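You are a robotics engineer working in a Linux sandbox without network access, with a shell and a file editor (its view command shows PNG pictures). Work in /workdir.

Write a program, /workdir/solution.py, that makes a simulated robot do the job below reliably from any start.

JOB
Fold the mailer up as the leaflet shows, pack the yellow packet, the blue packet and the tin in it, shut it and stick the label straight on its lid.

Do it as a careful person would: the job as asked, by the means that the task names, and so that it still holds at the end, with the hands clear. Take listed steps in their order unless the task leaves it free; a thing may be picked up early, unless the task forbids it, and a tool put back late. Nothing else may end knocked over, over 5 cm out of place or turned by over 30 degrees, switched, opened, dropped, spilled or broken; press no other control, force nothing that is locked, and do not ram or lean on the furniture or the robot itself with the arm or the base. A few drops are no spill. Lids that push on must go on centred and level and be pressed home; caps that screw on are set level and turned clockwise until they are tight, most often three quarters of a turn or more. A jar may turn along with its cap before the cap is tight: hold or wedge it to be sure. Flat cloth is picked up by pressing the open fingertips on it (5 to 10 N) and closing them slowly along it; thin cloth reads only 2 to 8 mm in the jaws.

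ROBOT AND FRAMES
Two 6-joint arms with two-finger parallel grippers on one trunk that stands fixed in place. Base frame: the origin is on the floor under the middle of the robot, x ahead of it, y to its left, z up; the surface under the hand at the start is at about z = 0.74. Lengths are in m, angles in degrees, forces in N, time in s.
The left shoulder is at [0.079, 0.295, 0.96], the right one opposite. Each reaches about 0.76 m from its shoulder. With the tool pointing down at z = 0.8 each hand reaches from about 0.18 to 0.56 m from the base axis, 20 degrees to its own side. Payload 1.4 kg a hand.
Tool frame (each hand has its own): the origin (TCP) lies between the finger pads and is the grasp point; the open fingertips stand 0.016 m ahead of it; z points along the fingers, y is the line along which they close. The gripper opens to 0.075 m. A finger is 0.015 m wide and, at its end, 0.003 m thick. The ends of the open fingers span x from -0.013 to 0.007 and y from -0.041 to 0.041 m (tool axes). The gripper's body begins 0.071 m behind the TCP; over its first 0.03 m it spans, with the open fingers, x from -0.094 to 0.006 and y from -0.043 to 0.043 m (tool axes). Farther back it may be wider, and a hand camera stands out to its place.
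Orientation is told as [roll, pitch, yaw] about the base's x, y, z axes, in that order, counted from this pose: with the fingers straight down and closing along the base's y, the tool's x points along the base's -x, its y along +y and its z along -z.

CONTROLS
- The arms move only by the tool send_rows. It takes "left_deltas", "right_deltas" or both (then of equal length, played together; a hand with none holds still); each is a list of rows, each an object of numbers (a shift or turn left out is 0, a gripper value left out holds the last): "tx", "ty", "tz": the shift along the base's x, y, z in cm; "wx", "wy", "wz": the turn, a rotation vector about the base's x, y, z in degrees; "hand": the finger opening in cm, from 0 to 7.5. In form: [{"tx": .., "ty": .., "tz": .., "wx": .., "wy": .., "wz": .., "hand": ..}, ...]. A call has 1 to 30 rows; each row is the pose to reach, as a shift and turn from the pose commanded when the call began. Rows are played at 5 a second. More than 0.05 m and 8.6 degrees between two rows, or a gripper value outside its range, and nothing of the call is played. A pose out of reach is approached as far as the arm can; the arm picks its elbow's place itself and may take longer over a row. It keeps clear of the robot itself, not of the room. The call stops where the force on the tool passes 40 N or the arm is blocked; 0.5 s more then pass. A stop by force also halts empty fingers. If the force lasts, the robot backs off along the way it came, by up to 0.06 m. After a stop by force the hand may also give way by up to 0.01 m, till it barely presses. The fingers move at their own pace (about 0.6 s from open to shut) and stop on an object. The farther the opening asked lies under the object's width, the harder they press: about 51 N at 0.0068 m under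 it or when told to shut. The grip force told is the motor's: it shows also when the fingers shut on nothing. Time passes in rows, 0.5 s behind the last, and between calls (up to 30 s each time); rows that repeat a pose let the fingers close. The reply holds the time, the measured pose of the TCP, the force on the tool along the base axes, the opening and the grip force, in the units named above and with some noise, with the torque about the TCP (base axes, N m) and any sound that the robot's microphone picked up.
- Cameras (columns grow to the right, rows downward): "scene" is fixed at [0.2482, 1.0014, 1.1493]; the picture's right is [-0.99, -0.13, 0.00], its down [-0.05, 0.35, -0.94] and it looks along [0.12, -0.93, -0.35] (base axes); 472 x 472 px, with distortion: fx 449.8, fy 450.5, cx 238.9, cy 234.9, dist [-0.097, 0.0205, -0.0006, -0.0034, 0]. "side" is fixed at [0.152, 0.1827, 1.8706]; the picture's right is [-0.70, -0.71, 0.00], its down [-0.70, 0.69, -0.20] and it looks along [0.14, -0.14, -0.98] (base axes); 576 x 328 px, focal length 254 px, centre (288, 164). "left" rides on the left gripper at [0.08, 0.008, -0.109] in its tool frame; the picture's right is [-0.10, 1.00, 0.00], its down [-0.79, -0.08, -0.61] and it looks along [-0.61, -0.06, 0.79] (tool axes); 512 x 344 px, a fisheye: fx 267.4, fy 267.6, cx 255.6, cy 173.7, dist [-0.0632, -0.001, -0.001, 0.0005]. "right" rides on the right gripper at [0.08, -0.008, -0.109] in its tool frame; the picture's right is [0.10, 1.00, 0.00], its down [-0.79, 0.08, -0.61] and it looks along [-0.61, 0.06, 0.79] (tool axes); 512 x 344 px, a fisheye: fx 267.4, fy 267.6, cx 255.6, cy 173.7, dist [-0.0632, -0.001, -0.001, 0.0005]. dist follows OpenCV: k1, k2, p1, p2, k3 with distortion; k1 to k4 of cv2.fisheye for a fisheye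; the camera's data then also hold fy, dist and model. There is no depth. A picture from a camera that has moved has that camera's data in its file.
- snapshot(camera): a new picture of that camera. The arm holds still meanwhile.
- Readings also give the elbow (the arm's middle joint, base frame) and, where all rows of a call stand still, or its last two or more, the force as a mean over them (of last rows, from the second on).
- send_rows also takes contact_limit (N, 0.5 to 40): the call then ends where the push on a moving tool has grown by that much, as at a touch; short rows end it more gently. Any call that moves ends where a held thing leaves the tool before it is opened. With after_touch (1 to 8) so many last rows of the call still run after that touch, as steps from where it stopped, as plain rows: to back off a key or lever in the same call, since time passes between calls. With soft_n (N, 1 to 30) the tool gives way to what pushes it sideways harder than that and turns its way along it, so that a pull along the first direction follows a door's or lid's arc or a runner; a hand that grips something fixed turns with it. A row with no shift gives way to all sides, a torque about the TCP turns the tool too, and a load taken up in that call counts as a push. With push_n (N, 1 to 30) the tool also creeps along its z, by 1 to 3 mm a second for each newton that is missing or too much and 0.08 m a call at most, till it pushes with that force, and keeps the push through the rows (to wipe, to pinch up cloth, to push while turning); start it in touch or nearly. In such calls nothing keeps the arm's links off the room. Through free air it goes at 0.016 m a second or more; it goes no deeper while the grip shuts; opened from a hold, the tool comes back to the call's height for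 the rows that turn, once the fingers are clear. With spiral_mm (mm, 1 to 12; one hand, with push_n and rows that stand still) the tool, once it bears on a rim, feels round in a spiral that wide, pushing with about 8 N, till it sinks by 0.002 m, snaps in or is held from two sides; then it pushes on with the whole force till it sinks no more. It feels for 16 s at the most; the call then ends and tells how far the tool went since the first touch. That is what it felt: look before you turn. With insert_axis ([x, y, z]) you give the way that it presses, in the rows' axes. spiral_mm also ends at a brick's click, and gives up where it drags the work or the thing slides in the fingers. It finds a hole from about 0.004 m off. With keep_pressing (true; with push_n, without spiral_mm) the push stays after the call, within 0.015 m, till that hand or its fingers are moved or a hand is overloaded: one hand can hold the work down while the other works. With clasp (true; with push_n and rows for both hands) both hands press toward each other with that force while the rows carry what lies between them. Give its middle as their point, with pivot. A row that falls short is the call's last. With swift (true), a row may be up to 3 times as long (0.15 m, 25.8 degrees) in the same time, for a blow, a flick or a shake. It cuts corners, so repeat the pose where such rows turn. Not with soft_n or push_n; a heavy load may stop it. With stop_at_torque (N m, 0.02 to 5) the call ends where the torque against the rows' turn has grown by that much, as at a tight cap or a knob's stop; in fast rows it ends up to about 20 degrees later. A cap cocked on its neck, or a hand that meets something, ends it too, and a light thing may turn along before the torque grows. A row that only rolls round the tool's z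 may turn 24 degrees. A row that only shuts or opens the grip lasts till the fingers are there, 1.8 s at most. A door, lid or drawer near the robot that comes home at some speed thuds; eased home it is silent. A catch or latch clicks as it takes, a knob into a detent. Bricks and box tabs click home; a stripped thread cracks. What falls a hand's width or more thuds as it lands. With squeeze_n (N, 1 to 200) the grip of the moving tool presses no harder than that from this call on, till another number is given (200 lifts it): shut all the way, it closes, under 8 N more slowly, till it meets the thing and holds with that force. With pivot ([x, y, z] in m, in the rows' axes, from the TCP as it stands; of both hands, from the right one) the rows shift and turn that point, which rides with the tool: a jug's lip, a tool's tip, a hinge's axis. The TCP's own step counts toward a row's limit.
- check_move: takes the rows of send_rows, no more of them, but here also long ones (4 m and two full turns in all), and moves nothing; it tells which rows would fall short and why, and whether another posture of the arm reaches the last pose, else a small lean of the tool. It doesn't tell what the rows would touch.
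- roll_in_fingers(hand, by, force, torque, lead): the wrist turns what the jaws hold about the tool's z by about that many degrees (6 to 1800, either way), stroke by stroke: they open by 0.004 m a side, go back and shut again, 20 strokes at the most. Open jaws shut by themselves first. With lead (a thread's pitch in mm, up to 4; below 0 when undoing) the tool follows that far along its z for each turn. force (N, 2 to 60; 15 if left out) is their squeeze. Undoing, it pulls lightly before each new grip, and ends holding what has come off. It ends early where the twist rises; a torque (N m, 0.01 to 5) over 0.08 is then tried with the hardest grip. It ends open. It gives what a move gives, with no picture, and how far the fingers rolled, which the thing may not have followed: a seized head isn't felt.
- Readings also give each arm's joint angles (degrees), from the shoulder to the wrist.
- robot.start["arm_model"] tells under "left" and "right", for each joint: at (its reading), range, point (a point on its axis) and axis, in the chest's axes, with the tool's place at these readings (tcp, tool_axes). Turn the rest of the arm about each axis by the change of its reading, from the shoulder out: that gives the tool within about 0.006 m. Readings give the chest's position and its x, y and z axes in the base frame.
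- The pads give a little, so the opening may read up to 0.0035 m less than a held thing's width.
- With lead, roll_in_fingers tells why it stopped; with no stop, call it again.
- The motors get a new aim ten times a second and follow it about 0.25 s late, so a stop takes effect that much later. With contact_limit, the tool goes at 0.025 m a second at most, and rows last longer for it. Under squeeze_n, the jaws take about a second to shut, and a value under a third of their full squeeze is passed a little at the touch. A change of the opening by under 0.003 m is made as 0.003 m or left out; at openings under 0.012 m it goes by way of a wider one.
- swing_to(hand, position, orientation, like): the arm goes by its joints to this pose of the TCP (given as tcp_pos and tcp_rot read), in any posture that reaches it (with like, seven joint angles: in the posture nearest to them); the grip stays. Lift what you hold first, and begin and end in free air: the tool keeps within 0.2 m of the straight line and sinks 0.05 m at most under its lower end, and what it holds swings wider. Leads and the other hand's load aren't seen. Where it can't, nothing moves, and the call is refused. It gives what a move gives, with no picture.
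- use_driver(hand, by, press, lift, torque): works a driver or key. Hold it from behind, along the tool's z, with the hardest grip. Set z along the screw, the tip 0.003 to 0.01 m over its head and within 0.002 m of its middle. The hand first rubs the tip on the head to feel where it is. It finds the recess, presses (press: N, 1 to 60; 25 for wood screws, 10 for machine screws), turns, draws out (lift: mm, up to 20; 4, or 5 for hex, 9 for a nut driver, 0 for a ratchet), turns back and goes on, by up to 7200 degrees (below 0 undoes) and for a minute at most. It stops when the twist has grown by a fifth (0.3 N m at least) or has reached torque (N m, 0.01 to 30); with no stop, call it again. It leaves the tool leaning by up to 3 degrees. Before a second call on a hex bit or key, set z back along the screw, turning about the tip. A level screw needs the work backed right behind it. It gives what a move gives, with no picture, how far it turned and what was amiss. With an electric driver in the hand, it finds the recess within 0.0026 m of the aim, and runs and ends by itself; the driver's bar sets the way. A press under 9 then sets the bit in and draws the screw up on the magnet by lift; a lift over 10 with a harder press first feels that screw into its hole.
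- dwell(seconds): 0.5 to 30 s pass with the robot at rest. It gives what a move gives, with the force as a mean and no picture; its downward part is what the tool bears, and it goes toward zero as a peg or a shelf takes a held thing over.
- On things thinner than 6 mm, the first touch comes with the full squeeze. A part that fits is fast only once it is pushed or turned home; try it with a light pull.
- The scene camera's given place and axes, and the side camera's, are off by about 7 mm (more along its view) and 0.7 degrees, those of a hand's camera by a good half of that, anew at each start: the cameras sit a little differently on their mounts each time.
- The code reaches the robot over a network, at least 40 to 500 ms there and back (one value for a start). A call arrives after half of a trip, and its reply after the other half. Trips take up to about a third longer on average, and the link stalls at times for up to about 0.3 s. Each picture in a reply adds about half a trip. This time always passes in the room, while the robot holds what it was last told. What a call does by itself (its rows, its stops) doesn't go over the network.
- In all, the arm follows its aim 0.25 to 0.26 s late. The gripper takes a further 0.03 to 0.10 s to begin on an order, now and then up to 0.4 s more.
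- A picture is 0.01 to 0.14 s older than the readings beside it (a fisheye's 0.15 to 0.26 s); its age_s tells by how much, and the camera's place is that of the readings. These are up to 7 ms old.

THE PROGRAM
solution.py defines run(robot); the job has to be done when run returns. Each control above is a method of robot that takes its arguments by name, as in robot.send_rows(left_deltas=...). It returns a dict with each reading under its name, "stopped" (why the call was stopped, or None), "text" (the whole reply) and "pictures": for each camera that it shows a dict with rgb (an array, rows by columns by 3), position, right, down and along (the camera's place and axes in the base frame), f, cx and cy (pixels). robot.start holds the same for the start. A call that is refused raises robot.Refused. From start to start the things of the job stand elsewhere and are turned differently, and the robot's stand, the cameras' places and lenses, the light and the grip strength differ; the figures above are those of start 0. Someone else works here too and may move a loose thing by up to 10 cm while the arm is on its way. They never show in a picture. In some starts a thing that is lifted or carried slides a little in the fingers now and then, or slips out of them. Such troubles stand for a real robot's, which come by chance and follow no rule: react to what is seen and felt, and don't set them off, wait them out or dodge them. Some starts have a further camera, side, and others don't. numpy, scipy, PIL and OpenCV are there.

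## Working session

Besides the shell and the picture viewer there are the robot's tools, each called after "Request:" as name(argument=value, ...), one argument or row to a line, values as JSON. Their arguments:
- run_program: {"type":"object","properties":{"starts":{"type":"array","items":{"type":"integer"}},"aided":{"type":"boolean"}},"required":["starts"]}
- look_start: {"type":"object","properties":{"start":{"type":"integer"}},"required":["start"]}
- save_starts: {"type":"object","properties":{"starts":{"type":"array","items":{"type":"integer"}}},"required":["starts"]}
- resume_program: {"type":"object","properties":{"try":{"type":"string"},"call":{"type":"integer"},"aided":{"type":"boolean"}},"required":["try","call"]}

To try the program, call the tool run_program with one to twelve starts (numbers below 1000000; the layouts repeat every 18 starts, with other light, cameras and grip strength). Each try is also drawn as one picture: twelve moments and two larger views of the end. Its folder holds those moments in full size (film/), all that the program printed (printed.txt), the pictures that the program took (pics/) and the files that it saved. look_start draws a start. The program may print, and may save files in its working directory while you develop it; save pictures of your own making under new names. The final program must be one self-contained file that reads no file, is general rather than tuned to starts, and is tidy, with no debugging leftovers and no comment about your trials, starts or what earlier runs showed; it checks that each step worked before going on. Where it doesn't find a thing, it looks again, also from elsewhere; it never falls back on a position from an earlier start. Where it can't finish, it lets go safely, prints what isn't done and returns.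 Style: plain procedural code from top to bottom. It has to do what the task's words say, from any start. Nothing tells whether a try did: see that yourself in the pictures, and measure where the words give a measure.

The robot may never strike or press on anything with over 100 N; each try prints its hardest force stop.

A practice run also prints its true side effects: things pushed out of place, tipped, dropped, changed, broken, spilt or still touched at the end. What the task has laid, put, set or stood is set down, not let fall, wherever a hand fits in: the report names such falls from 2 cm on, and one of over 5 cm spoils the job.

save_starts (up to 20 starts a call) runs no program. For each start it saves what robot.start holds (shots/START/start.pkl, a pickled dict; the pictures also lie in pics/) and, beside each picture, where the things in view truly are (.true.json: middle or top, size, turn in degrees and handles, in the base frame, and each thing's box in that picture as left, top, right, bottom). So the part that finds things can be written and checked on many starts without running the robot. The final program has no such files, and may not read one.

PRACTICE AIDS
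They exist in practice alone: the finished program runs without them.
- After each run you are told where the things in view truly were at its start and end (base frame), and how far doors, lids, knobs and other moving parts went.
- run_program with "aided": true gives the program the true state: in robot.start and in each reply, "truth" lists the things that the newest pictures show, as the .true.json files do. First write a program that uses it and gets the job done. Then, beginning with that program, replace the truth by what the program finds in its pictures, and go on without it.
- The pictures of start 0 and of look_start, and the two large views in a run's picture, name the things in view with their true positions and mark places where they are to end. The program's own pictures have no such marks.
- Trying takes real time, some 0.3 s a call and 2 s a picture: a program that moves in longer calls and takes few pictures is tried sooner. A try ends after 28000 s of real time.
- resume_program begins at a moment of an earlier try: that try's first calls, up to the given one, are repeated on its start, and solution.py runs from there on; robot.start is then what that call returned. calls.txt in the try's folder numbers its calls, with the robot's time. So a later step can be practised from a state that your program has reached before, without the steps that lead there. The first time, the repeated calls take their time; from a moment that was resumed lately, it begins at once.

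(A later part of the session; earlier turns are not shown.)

```bash
cd /workdir; ls; ls src tools tmp | head -120; wc -l src/*.py
```

```text
exp.py
lib0.py
lib1.py
pics
runs
shots
solution.py
src
start0
tmp
tools
src:
a_base.py
b_blank.py
c_model.py
c_see.py
c_table.py
d_fold.py
dbg.py
e_lid.py
f_label.py

tmp:
a.png
an.py
an2.py
avg.npy
b.png
c.png
cal0.pkl
cal8.pkl
d1.py
d10.py
d11.py
d12.py
d13.py
d2.py
d3.py
d4.py
d5.py
d6.py
d7.py
d8.py
d9.py
e-1.png
e1.png
e2.png
g1.py
g2.py
l.txt
l1.py
left.png
o1.txt
ov.py
p1.py
q1.py
q2.py
right.png
s1.txt
s2.txt
slot.py
t.py
t1.py
t2.py
t3.py
v.png
v1.py
v2.png
v2.py
v3.py
v4.py

tools:
build.py
design.py
dry.py
fit0.py
fit1.py
geo.py
layouts.py
scan.py
sheet.py
tracer.py
  388 src/a_base.py
  208 src/b_blank.py
   43 src/c_model.py
  179 src/c_see.py
  302 src/c_table.py
  321 src/d_fold.py
   96 src/dbg.py
  183 src/e_lid.py
  102 src/f_label.py
 1822 total
```

```bash
cd /workdir; cat src/a_base.py
```

```text
"""Fold a roll-end mailer, pack it, shut it and label it with two arms."""
import re
from itertools import product

import cv2
import numpy as np
from scipy.ndimage import map_coordinates
from scipy.optimize import least_squares
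from scipy.spatial.transform import Rotation

HANDS = ("left", "right")
SIDE = {"left": -1, "right": 1}
OTHER = {"left": "right", "right": "left"}
TABLE = 0.74
UP = np.array([0.0, 0.0, 1.0])
OPEN = 75
S = {}  # everything that the program knows about the robot and the scene


class Failed(Exception):
    """A step could not be done."""


# ---------------------------------------------------------------- geometry

def sind(a):
    return np.sin(np.radians(a))


def cosd(a):
    return np.cos(np.radians(a))


def wrap(a):
    return (a + 180) % 360 - 180


def unit(v):
    v = np.asarray(v, float)
    return v / np.linalg.norm(v)


def cross(a, b):
    return np.array([a[1] * b[2] - a[2] * b[1], a[2] * b[0] - a[0] * b[2], a[0] * b[1] - a[1] * b[0]])


def rot(v):
    return cv2.Rodrigues(np.asarray(v, float))[0]


def rotvec(R):
    return Rotation.from_matrix(R).as_rotvec()


def turn(axis, degrees):
    return rot(np.asarray(axis, float) * np.radians(degrees))


def pose(R=np.eye(3), p=(0, 0, 0)):
    T = np.eye(4)
    T[:3, :3], T[:3, 3] = R, p
    return T


def inv(T):
    return pose(T[:3, :3].T, -T[:3, :3].T @ T[:3, 3])


def apply(T, P):
    return np.asarray(P, float) @ T[:3, :3].T + T[:3, 3]


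def nudge(x):
    return pose(rot(x[:3]), x[3:6])


def shifted(T, d):
    return pose(T[:3, :3], T[:3, 3] + d)


def on_table(x, y, yaw):
    return pose(turn(UP, yaw), (x, y, TABLE))


def flat(T):
    return np.array([T[0, 3], T[1, 3], np.degrees(np.arctan2(T[1, 0], T[0, 0]))])


def axes(z, x):
    """The rotation whose third axis is z and whose first lies nearest to x."""
    z = unit(z)
    x = unit(np.asarray(x, float) - z * (np.asarray(x, float) @ z))
    return np.stack([x, cross(z, x), z], 1)


def lean(heading, tilt, roll=0):
    """A tool that points down, tilted toward the heading; unrolled, its camera is on the underside."""
    return turn(UP, heading) @ turn((0, 1, 0), -tilt) @ np.diag([-1.0, 1, -1]) @ turn(UP, roll)


def tool(point, R, tip=(0, 0, 16)):
    """The pose with rotation R that has a point of the tool at the given point (both in mm)."""
    return pose(R, (np.asarray(point, float) - R @ tip) / 1000)


def between(A, B, s):
    return pose(rot(rotvec(B[:3, :3] @ A[:3, :3].T) * s) @ A[:3, :3], A[:3, 3] + (B[:3, 3] - A[:3, 3]) * s)


def gap(A, B):
    """Distance (m) and angle (degrees) between two poses."""
    c = (np.trace(B[:3, :3] @ A[:3, :3].T) - 1) / 2
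    return np.linalg.norm(B[:3, 3] - A[:3, 3]), np.degrees(np.arccos(np.clip(c, -1, 1)))


# ---------------------------------------------------------------- arm kinematics

LIMITS = np.radians([[-148, 173], [-88, 118], [2, 175], [-88, 88], [2, 178], [-118, 118]])
UPPER, FORE, WRIST, BEND = 0.264, 0.2522, 0.074, np.radians(-13.76)
TCP = np.array([0.044, 0, 0.1663])


def shoulder(hand):
    return np.array([0.06, -0.3 * SIDE[hand], 0.96])


def chain(hand, q):
    """Shoulder, elbow, wrist and hand joint, the axis of the last but one joint, and the tool's pose."""
    sg = SIDE[hand]
    out = np.array([np.cos(q[0]), sg * np.sin(q[0]), 0])
    lean = np.array([q[1], q[1] + q[2] + BEND, q[1] + q[2] + q[3], q[1] + q[2] + q[3] - np.pi / 2])
    d = np.outer(np.sin(lean), out) + np.outer(np.cos(lean), UP)
    points = shoulder(hand) + np.cumsum([0.02 * out, UPPER * d[0], FORE * d[1], WRIST * d[2]], 0)
    R = rot(-sg * d[3] * (q[4] - np.pi / 2)) @ np.stack([-d[3], cross(UP, out), d[2]], 1) @ rot(UP * sg * q[5])
    return points, d[3], pose(R, points[3] + R @ TCP)


def fk(hand, q):
    return chain(hand, q)[2]


def jacobian(hand, q, point):
    """Rows: how each joint moves a point that rides with the tool (first three) and turns the tool."""
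    points, swing, T = chain(hand, q)
    sg = SIDE[hand]
    level = np.array([-sg * np.sin(q[0]), np.cos(q[0]), 0])
    spins = np.array([sg * UP, level, level, level, -sg * swing, sg * T[:3, 2]])
    return np.c_[np.cross(spins, point - np.vstack([shoulder(hand), points, points[3]])), spins]


def ik(hand, T):
    """Joint angles for a tool pose, and the degrees left to the nearest limit."""
    sg, R = SIDE[hand], T[:3, :3]
    w = T[:3, 3] - R @ TCP - shoulder(hand)
    heading = np.arctan2(w[1], w[0])
    out = np.array([np.cos(heading), np.sin(heading), 0])
    left = cross(UP, out)
    lean = np.arctan2(R[:, 2] @ out, R[2, 2]) % (2 * np.pi)
    u = np.sin(lean) * out + np.cos(lean) * UP
    a = np.sin(lean) * UP - np.cos(lean) * out
    swing = np.arctan2(R[:, 2] @ left, R[:, 2] @ u)
    roll = np.arctan2(R[:, 0] @ (np.cos(swing) * left - np.sin(swing) * u), -R[:, 0] @ a)
    w = w - WRIST * u - 0.02 * out
    c = (w @ w - UPPER ** 2 - FORE ** 2) / (2 * UPPER * FORE)
    knee = np.arccos(np.clip(c, -1, 1))
    first = np.arctan2(w @ out, w[2]) - np.arctan2(FORE * np.sin(knee), UPPER + FORE * np.cos(knee))
    q = np.array([sg * heading, first, knee - BEND, lean - first - knee + BEND, np.pi / 2 - sg * swing, sg * roll])
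    stretch = knee - 0.3 if c < 1 else 0.7 - c
    return q, np.degrees(min((q - LIMITS[:, 0]).min(), (LIMITS[:, 1] - q).min(), stretch))


BALLS = np.array([(-12, 0, -22, 22), (-20, 0, -72, 44), (-66, 0, -72, 44), (-44, 0, -140, 36), (30, 0, -117, 18), (82, 0, -116, 28)]) / 1000


def balls(hand, T):
    """Centres and radii of balls that cover the hand and its arm."""
    (base, elbow, wrist, joint), swing, _ = chain(hand, ik(hand, T)[0])
    arm = np.vstack([np.linspace(elbow, wrist, 5), joint, joint + 0.06 * swing])
    return np.vstack([apply(T, BALLS[:, :3]), arm]), np.r_[BALLS[:, 3], [0.04] * len(arm)]


def from_block(points, middle, half):
    return np.linalg.norm(np.maximum(abs(points - middle) - half, 0), axis=1)


def can_reach(hand, T, margin=8):
    """Whether the pose is within the joints' range and clear of the robot's stand, the table and the label feeder."""
    if spare(hand, T) < margin:
        return False
    centres, radii = balls(hand, T)
    stand = from_block(centres, (0, 0, 0.865), (0.145, 0.45, 0.03)) - 0.025
    feeder = from_block(apply(inv(S["feeder"]), centres), (0, 0.038, -0.04), (0.06, 0.059, 0.04)) - 0.002
    return min((stand - radii).min(), (feeder - radii).min(), (centres[:, 2] - TABLE - radii)[1:].min() - 0.008) > 0


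def apart(left, right):
    (a, r), (b, s) = balls("left", left), balls("right", right)
    return (np.linalg.norm(a[:, None] - b, axis=2) - r[:, None] - s).min()


def radial(hand, point):
    """Distance and heading of a point from the hand's shoulder."""
    x, y = np.asarray(point)[:2] - shoulder(hand)[:2]
    return np.hypot(x, y), np.degrees(np.arctan2(y, x))


# ---------------------------------------------------------------- moving

STIFFNESS = np.array([80.0, 80, 80, 10, 10, 10])  # N m per radian
LAG = np.radians([0.2, 0.33, 0.25, 0.25, 0.28, 0.18])  # by which friction keeps each joint behind its aim


def read_pose(hand):
    reply = S["reply"]
    R = Rotation.from_euler("xyz", reply[hand + "_tcp_rot"], degrees=True).as_matrix()
    return pose(R @ np.diag([-1.0, 1, -1]), reply[hand + "_tcp_pos"])


def true_pose(hand, T=None):
    """The tool's pose with the calibrated joint offsets taken into account."""
    return fk(hand, ik(hand, read_pose(hand) if T is None else T)[0] + S["offset"][hand])


def spare(hand, T):
    q, margin = ik(hand, T)
    q = q - S["offset"][hand]
    return min(margin + 3, np.degrees(min((q - LIMITS[:, 0]).min(), (LIMITS[:, 1] - q).min())))


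def force(hand):
    return np.array(S["reply"].get(hand + "_mean force", S["reply"][hand + "_ft_force"]))


def width(hand):
    return S["reply"][hand + "_grip_width"] * 1000


def start_up(robot):
    S.clear()
    S.update(robot=robot, reply=robot.start, white={}, clicks=0, angles={}, goods={}, feeder=np.eye(4))
    S["offset"] = {h: np.zeros(6) for h in HANDS}
    S["mount"] = {h: np.zeros(6) for h in HANDS}
    S["slack"] = {h: np.zeros(6) for h in HANDS}
    S["push"] = {h: np.zeros(3) for h in HANDS}
    S["tip"] = {h: np.array([0, 0, 0.016]) for h in HANDS}
    S["grip"] = {h: OPEN for h in HANDS}
    S["sent"] = {h: read_pose(h) for h in HANDS}
    S["aim"] = dict(S["sent"])
    for name, picture in robot.start["pictures"].items():
        S["white"][name] = white_point(picture["rgb"])


def send(commands, options):
    """Play commanded poses and finger openings as rows. False if the robot stopped or fell short."""
    calls = {}
    for hand, poses in commands.items():
        base, rows = S["sent"][hand], []
        for T, opening in poses:
            values = [*((T[:3, 3] - base[:3, 3]) * 100), *np.degrees(rotvec(T[:3, :3] @ base[:3, :3].T)), opening / 10]
            rows.append(dict(zip(("tx", "ty", "tz", "wx", "wy", "wz", "hand"), map(float, values))))
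        calls[hand + "_deltas"] = rows
    reply = S["reply"] = S["robot"].send_rows(**calls, **options)
    S["clicks"] += len(re.findall("click", "".join(re.findall("heard:.*", reply["text"]))))
    done = True
    for hand in HANDS:
        if hand in commands:
            S["sent"][hand] = commands[hand][-1][0]
        if reply["stopped"] or any(key.startswith(hand + " hand out of reach") for key in reply):
            print("#DBG stop", hand, reply["stopped"], [v for k, v in reply.items() if "out of reach" in k])
            S["sent"][hand], S["aim"][hand], S["push"][hand], done = read_pose(hand), true_pose(hand), np.zeros(3), False
    return done


def command(hand, T, push):
    """The pose to ask for so that the tool comes to T and presses there with the force `push`."""
    q = ik(hand, T)[0]
    bend = jacobian(hand, q, apply(T, S["tip"][hand]))[:, :3] @ push / STIFFNESS
    return fk(hand, q - S["offset"][hand] + LAG * S["slack"][hand] + bend)


def move(paths, grips=None, step=0.035, twist=7.0, rest=2, **options):
    """Lead the hands side by side through their waypoints: a true tool pose, or (pose, force to press with[, opening])."""
    S["grip"].update(grips or {})
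    resting = {hand: [(S["aim"][hand], S["push"][hand])] for hand in HANDS}
    rows = {hand: [(S["aim"][hand], S["push"][hand], S["grip"][hand])] for hand in paths}
    for i in range(max(map(len, paths.values()))):
        legs, count = {}, 1
        for hand, path in paths.items():
            end = path[min(i, len(path) - 1)]
            end = end if isinstance(end, tuple) else (end, np.zeros(3))
            A, f, v, B, g, w = legs[hand] = (*rows[hand][-1], *end, rows[hand][-1][2])[:6]
            d, a = gap(A, B)
            far, round_ = gap(command(hand, A, f), command(hand, B, g))
            count = max(count, int(np.ceil(max(d / step, a / twist, far / 0.04, round_ / 7.2, np.linalg.norm(g - f) / 3) - 1e-3)))
        for hand, (A, f, v, B, g, w) in legs.items():
            rows[hand] += [(between(A, B, s), f + (g - f) * s, v + (w - v) * s) for s in np.arange(1, count + 1) / count]
    commands = {}
    for hand, poses in rows.items():
        before, commands[hand] = ik(hand, poses[0][0])[0], []
        for T, push, opening in poses[1:]:
            q = ik(hand, T)[0]
            if spare(hand, T) < 0:  #DBG
                print("#DBG limit", hand, np.round(np.degrees(q)))
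            S["slack"][hand] = np.clip(S["slack"][hand] + (q - before) / (0.5 * LAG), -1, 1)
            commands[hand].append((command(hand, T, push), opening))
            before = q
        commands[hand] += commands[hand][-1:] * rest
        S["aim"][hand], S["push"][hand], S["grip"][hand] = poses[-1]
    for i in range(0, len(commands[hand]), 30):
        if not send({h: c[i:i + 30] for h, c in commands.items()}, options):
            slip = re.search(r"row (\d+).*left the tool", S["reply"]["stopped"] or "")
            if not slip:
                return False
            left = {h: poses[min(i + int(slip[1]), len(poses) - 1):] for h, poses in rows.items()}
            return move(resting | left, {h: left[h][0][2] for h in left}, step, twist, rest, **options)
    return True


def go(hand, path, grip=None, **options):
    path = path if isinstance(path, list) else [path]
    return move({hand: path}, None if grip is None else {hand: grip}, **options)


def joint_path(hand, A, B):
    """Poses on the way from A to B when all joints turn evenly."""
    a, b = ik(hand, A)[0], ik(hand, B)[0]
    count = int(np.degrees(abs(b - a).max()) / 5) + 1
    return [fk(hand, a + (b - a) * (i + 1) / count) for i in range(count)]


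# ---------------------------------------------------------------- cameras

def nominal_mount(hand):
    sg = SIDE[hand]
    return pose(axes((-0.609, 0.0597 * sg, 0.791), (0.0975 * sg, 0.9952, 0)), (0.08, -0.008 * sg, -0.1093))


def white_point(rgb):
    pixels = rgb[::3, ::3].reshape(-1, 3).astype(float) + 1
    tint = pixels / pixels.mean(1, keepdims=True)
    grey = (np.ptp(tint, axis=1) < 0.25) & (pixels.mean(1) > 70)
    return np.median(tint[grey], 0) if grey.sum() > 100 else np.ones(3)


def view_of(name, picture):
    """A picture with its colours balanced and its camera's best known pose."""
    view = dict(picture, name=name)
    view["pose"] = pose(axes(picture["along"], picture["right"]), picture["position"])
    if name in HANDS:
        view["joints"] = ik(name, view["pose"] @ inv(nominal_mount(name)))[0]
        view["pose"] = camera_pose(name, view["joints"], S["offset"][name], S["mount"][name])
    colour = cv2.GaussianBlur(picture["rgb"].astype(np.float32), (0, 0), 0.7) / S["white"][name].astype(np.float32)
    view["light"] = colour.mean(2)
    view["tint"] = colour / (view["light"][..., None] + 6)
    red, green, blue = view["tint"].transpose(2, 0, 1)
    view["pink"] = red - green - 2.5 * np.maximum(green - blue - 0.08, 0)
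    return view


def camera_pose(hand, q, offset, mount):
    return fk(hand, q + offset) @ nominal_mount(hand) @ nudge(mount)


def look(name):
    return view_of(name, S["robot"].snapshot(camera=name)["pictures"][name])


def project(view, P, T=None):
    """Pixels of base-frame points; T stands in for the camera's pose."""
    T = view["pose"] if T is None else T
    x, y, z = np.moveaxis((np.asarray(P) - T[:3, 3]) @ T[:3, :3], -1, 0)
    if view.get("model") == "fisheye":
        r = np.hypot(x, y) + 1e-12
        t = np.minimum(np.arctan2(r, z), 1.7)
        scale = t * np.polyval([*view["dist"][::-1], 1], t * t) / r
        u, v = x * scale, y * scale
    else:
        u, v = np.clip(x / np.maximum(z, 1e-6), -1.5, 1.5), np.clip(y / np.maximum(z, 1e-6), -1.5, 1.5)
        if "dist" in view:
            k1, k2, p1, p2, k3 = view["dist"]
            r2 = u * u + v * v
            scale = np.polyval([k3, k2, k1, 1], r2)
            u, v = u * scale + 2 * p1 * u * v + p2 * (r2 + 2 * u * u), v * scale + p1 * (r2 + 2 * v * v) + 2 * p2 * u * v
    return np.stack([view["f"] * u + view["cx"], view.get("fy", view["f"]) * v + view["cy"]], -1)


def sample(image, pixels, outside=0.0):
    return map_coordinates(image, [pixels[..., 1], pixels[..., 0]], order=1, cval=outside)
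```

```bash
cd /workdir; cat src/c_table.py
```

```text
# ---------------------------------------------------------------- fingertip work in the mailer's frame (mm)

TIP = np.array([0, 0, 16.0])


def at(point, R, tip=TIP):
    return S["box"] @ tool(point, R, tip)


def pushing(x, y, z):
    return S["box"][:3, :3] @ np.array([x, y, z], float)


def use_tip(hand, tip=TIP):
    S["tip"][hand] = np.array(tip) / 1000


def tip_place(hand):
    return apply(inv(S["box"]) @ true_pose(hand), S["tip"][hand]) * 1000


def travel(hand, T, grip=None, **options):
    return go(hand, joint_path(hand, S["aim"][hand], T), grip, **options)


def backed(T, distance):
    return shifted(T, -T[:3, 2] * distance / 1000)


def draw_back(hand, distance):
    """Along the tool's own axis."""
    return go(hand, [S["aim"][hand], backed(S["aim"][hand], distance)], rest=0)


def overlook(hand, point, far):
    """A picture of a point from as nearly above as the hand's camera gets."""
    for tilt in range(-12, 60, 4):
        R = lean(radial(hand, point)[1], tilt)
        T = pose(R, point - R @ (nominal_mount(hand)[:3, 3] + far * unit((-0.33, 0, 1))))
        if can_reach(hand, T, 12):
            glide(hand, T, OPEN)
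            break
    return look(hand)


# ---------------------------------------------------------------- handling the goods

GOOD_RIM = dense(np.array([(1, 1), (-1, 1), (-1, -1), (1, -1)]) * GOOD[:2] / 2)


def search_goods(names):
    missing = set(names)
    near = [S["goods"][name][:2, 3] for name in names if name in S["goods"]]
    for x, y in near + [(0.45, 0.33), (0.6, 0.35), (0.45, 0.48), (0.32, 0.35), (0.52, 0.2), (0.68, 0.28), (0.62, 0.48), (0.38, 0.18)]:
        view = overlook("left", np.array([x, y, TABLE]), 0.32)
        for name in HUES:
            place = find_good(view, name)
            if place is not None and (name in missing or name in S["goods"]):
                S["goods"][name] = place
                missing.discard(name)
                dbg_place(name, place)  #DBG
        if not missing:
            return
    raise Failed("not found: " + ", ".join(sorted(missing)))


def search_label():
    near = [S["feeder"][:2, 3]] if S["feeder"][2, 3] else []
    for x, y in near + [(0.42, -0.33), (0.3, -0.33), (0.53, -0.33), (0.42, -0.2), (0.42, -0.46), (0.6, -0.42), (0.56, -0.2)]:
        place = find_label(overlook("right", np.array([x, y, TABLE + LABEL_HEIGHT]), 0.28))
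        if place is not None:
            S["feeder"] = place
            dbg_place("label", place)  #DBG
            return
    raise Failed("the label was not found")


def good_grasp(place, tilt):
    """The left tool astride a good that lies at this place, tilted along its length."""
    return place @ tool((0, 0, 3.5 + 6 * sind(tilt)), lean(0, tilt))


def can_grasp(place, tilt):
    grasp = good_grasp(place, tilt)
    return all(can_reach("left", T, 10) for T in (grasp, shifted(grasp, UP * 0.04), backed(grasp, 100)))


def way_to_grasp(place, tilts=(18, 22, 26)):
    """The first tilt at which a good can be taken, with its place turned to suit; None if there is none."""
    ways = ((tilt, place @ pose(turn(UP, flip))) for tilt in tilts for flip in (0, 180))
    return next((way for way in ways if can_grasp(way[1], way[0])), None)


def hook_good(place):
    """Draw a good that lies too far off nearer, by one end, with the shut fingers."""
    ends = apply(place, [(0.035, 0, 0), (-0.035, 0, 0)])
    end = min(ends, key=lambda point: radial("left", point)[0])
    heading = radial("left", end)[1]
    out = np.array([cosd(heading), sind(heading), 0])
    behind = min(0.023 / max(abs(out @ place[:3, 1]), 0.01), 0.035) + 0.012
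    R = lean(heading, 50, -90)
    hook = tool((end + out * behind + UP * 0.011) * 1000, R)
    if not can_reach("left", hook, 3):
        raise Failed("a thing to be packed lies out of reach")
    use_tip("left")
    glide("left", shifted(hook, UP * 0.03 - out * 0.03), 0)
    go("left", shifted(hook, UP * 0.012), step=0.015, rest=0)
    go("left", [hook, (hook, -2.5 * UP)], step=0.003)
    drawn = shifted(hook, -out * 0.085)
    go("left", [(drawn, -2.5 * UP), drawn, shifted(drawn, UP * 0.04)], step=0.008)


def holds_good():
    return abs(width("left") - 45) < 5


def pick_good(name):
    """Take a good up from the table. Gives the tool's tilt."""
    use_tip("left")
    for _ in range(8):
        way = way_to_grasp(S["goods"][name], (18, 22, 26, 10, 30, 34, 38, 2, -8))
        if way is None:
            hook_good(S["goods"][name])
            search_goods([name])
            continue
        tilt, place = way
        glide("left", backed(good_grasp(place, tilt), 100), 66)
        seen_at = find_good(look("left"), name)
        if seen_at is None:
            search_goods([name])
            continue
        dbg_place(name, seen_at)  #DBG
        S["goods"][name] = min(seen_at, seen_at @ pose(turn(UP, 180)), key=lambda T: gap(T, place)[1])
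        if gap(S["goods"][name], place)[0] > 0.012 or gap(S["goods"][name], place)[1] > 8:
            continue
        grasp = good_grasp(S["goods"][name], tilt)
        go("left", shifted(grasp, UP * 0.03), rest=0)
        go("left", grasp, step=0.006)
        go("left", grasp, 0, squeeze_n=25)
        sh("left", "picked")  #DBG
        if holds_good():
            go("left", shifted(grasp, UP * 0.035), step=0.012)
        if holds_good():
            return tilt
        go("left", [(S["aim"]["left"], np.zeros(3), 66), backed(grasp, 100)])
        search_goods([name])
    raise Failed(f"the {name} could not be picked up")


def set_down(T):
    go("left", shifted(T, UP * 0.01), step=0.015, rest=0)
    go("left", [T, (T, -3 * UP)], step=0.003)
    sh("left", "set")  #DBG
    go("left", T, 54)


def out_of_the_way(place):
    rim = apply(place, GOOD_RIM)[:, :2]
    return min(np.linalg.norm(rim - middle, axis=1).min() for middle in (S["work"], (0.41, 0.14))) > 0.3


def parking_place(name, tilt):
    """A free place beside the working area from which the good is easy to take again."""
    others = np.vstack([apply(T, GOOD_RIM) for other, T in S["goods"].items() if other != name])
    places = [on_table(x, y, yaw) for x in np.arange(S["edge"] + 0.04, 0.6, 0.02) for y in np.arange(0.54, 0.2, -0.02) for yaw in range(-45, 106, 15)]
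    for place in sorted(places, key=lambda T: np.linalg.norm(T[:2, 3] - (0.3, 0.6)) + 0.0003 * abs(flat(T)[2] - 70)):
        if out_of_the_way(place) and from_block(apply(inv(place), others), 0, (0.07, 0.05, 1)).min() > 0 and can_grasp(place, tilt) and way_to_grasp(place):
            return place
    raise Failed(f"no room to put the {name} aside")


def clear_goods():
    """Put aside what lies where the blank will be turned, and bring nearer what is hard to reach."""
    for _ in range(7):
        names = [name for name, place in S["goods"].items() if not (out_of_the_way(place) and way_to_grasp(place))]
        if not names:
            return glide("left", parked("left"), OPEN)
        name = min(names, key=lambda name: np.linalg.norm(S["goods"][name][:2, 3] - (0.36, 0.56)))
        tilt = pick_good(name)
        place = parking_place(name, tilt)
        above = shifted(good_grasp(place, tilt), UP * 0.035)
        glide("left", above)
        if holds_good():
            set_down(good_grasp(place, tilt))
            go("left", above, rest=0)
            S["goods"][name] = place
        search_goods([name])
    raise Failed("the goods could not be put aside")


# ---------------------------------------------------------------- turning the flat blank

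# Pairs of opposite edges by which the blank can be clasped: a point on each, and the way into the card from the first.
CLASPS = [((-x, y), (x, y), 0) for x, y in ((137.5, -88), (137.5, 88), (143.5, 188), (241.5, 0), (75, 256))]
CLASPS += [((x, -126), (x, 297.5), 90) for x in (-42, 42)]
CLASPS = [(a + (way,), b + (way + 180,))[::order] for a, b, way in CLASPS for order in (1, -1)]
MIDDLE = pose(p=(0, 0.045, 0))
CLASP_OPENING = 16


def clasp_pose(hand, box, edge, roll, out=0, z=0):
    """One fingertip on the card; the other, a little lower but clear of the table, against its edge."""
    x, y, way = edge
    inward = box[:3, :3] @ (cosd(way), sind(way), 0)
    along = cross(UP, inward)
    point = apply(box, (x / 1000, y / 1000, 0))
    far, heading = radial(hand, point)
    tilt = np.clip(np.interp(far, (0.38, 0.6), (6, 55)) * (along @ (cosd(heading), sind(heading), 0)), -40, 40)
    R = turn(along, -5.4) @ axes(along * sind(tilt) - UP * cosd(tilt), along * roll)
    pad = (-1, -np.sign(R[:, 1] @ inward) * CLASP_OPENING / 2, 16)
    return tool(point * 1000 - inward * out + UP * (z + 1.2 + 6 * abs(sind(tilt))), R, pad)


def plan_stroke(goal):
    """How to clasp the blank, and the places through which it can then be led toward the goal."""
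    start, end = flat(S["box"] @ MIDDLE), flat(goal @ MIDDLE)
    end[2] = start[2] + wrap(end[2] - start[2])
    turning = np.r_[end[:2], start[2]]
    way = [*np.linspace(start, turning, int(np.linalg.norm(turning - start) / 0.015) + 1, endpoint=False), *np.linspace(turning, end, int(abs(end - start)[2] / 5) + 2)]
    way = [on_table(*place) @ inv(MIDDLE) for place in way]

    def fits(box, holds, z=0):
        poses = [clasp_pose(hand, box, *hold, 0, z) for hand, hold in zip(HANDS, holds)]
        return all(can_reach(hand, T) and apply(T, TIP / 1000)[0] > S["edge"] for hand, T in zip(HANDS, poses)) and apart(*poses) > 0.04

    best = (None, [])
    for edges, rolls in product(CLASPS, product((1, -1), repeat=2)):
        holds = list(zip(edges, rolls))
        if fits(way[0], holds, 50):
            count = next((i for i, box in enumerate(way) if not fits(box, holds)), len(way))
            best = max(best, (holds, way[:count]), key=lambda plan: len(plan[1]))
    if len(best[1]) < 2:
        raise Failed("the blank cannot be turned from where it lies")
    return best


def find_blank():
    for attempt in range(3):
        if locate():
            return
        if attempt:
            move({hand: glide_path(hand, parked(hand)) for hand in HANDS}, dict.fromkeys(HANDS, OPEN), rest=4)
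        S["box"] = search_blank([look("scene"), look("left"), look("right")])[0]
    if not locate():
        raise Failed("the blank is not to be seen")


def turn_blank():
    """Bring the blank to the working area, with its lid to the left."""
    goal = on_table(*S["work"], 5) @ inv(MIDDLE)
    for _ in range(10):
        if gap(S["box"], goal)[0] < 0.022 and gap(S["box"], goal)[1] < 6:
            return
        nooks, way = plan_stroke(goal)
        nooks, floor = dict(zip(HANDS, nooks)), dict.fromkeys(HANDS, 0)
        print("#DBG stroke", np.round(flat(way[0]), 3), np.round(flat(way[-1]), 3), nooks)

        def pegs(boxes, out, z, inward=0, down=0):
            toward = {h: unit(np.r_[np.subtract(nooks[OTHER[h]], nooks[h])[:2], 0]) for h in HANDS}
            return {h: [(peg(h, box, nooks[h], out, z + floor[h]), inward * box[:3, :3] @ toward[h] - down * UP) for box in boxes] for h in HANDS}

        for hand in HANDS:
            use_tip(hand)
        move({h: glide_path(h, peg(h, S["box"], nooks[h], 22, 70)) for h in HANDS}, dict.fromkeys(HANDS, 0), rest=4)
        find_blank()
        if gap(S["box"], way[0])[0] > 0.012 or gap(S["box"], way[0])[1] > 5:
            continue
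        move(pegs([S["box"]], 22, 10), step=0.02, rest=0)
        move(pegs([S["box"]], 22, 0, 0, 2), step=0.003)
        floor = {hand: tip_place(hand)[2] for hand in HANDS}
        print("#DBG floor", floor)
        move(pegs([S["box"]], 0, 0, 0.6, 0.8), step=0.005)
        sh("left", "caged")  #DBG
        sh("right", "caged")  #DBG
        for i in range(1, len(way), 5):
            if not move(pegs(way[i:i + 5], 0, 0, 0.6, 0.8), step=0.009, rest=1):
                break
            S["box"] = way[i:i + 5][-1]
            sh("left", "led")  #DBG
            sh("right", "led")  #DBG
            if max(gap(S["aim"][hand], true_pose(hand))[0] for hand in HANDS) > 0.025:
                break
        move({hand: [shifted(true_pose(hand), UP * z) for z in (0.01, 0.1)] for hand in HANDS}, step=0.02, rest=4)
        find_blank()
    raise Failed("the blank could not be turned")


def choose_work_area():
    """The table reaches at least as near as the things on it, and it is free at least as far as the blank."""
    nearest = [apply(place, GOOD_RIM)[:, 0].min() for place in S["goods"].values()]
    S["edge"] = min(*nearest, S["feeder"][0, 3] - 0.03, S["box"][0, 3] - 0.085, (S["box"] @ MIDDLE)[0, 3] - 0.1, 0.35)
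    farthest = np.clip(apply(S["box"], RIM)[:, 0].max(), 0.635, 0.7)
    S["work"] = np.array([max(farthest - 0.26, S["edge"] + 0.085), np.clip(S["feeder"][1, 3] + 0.37, 0.1, 0.16)])


def set_out():
    search_label()
    glide("right", parked("right"))
    search_goods(HUES)
    choose_work_area()
```

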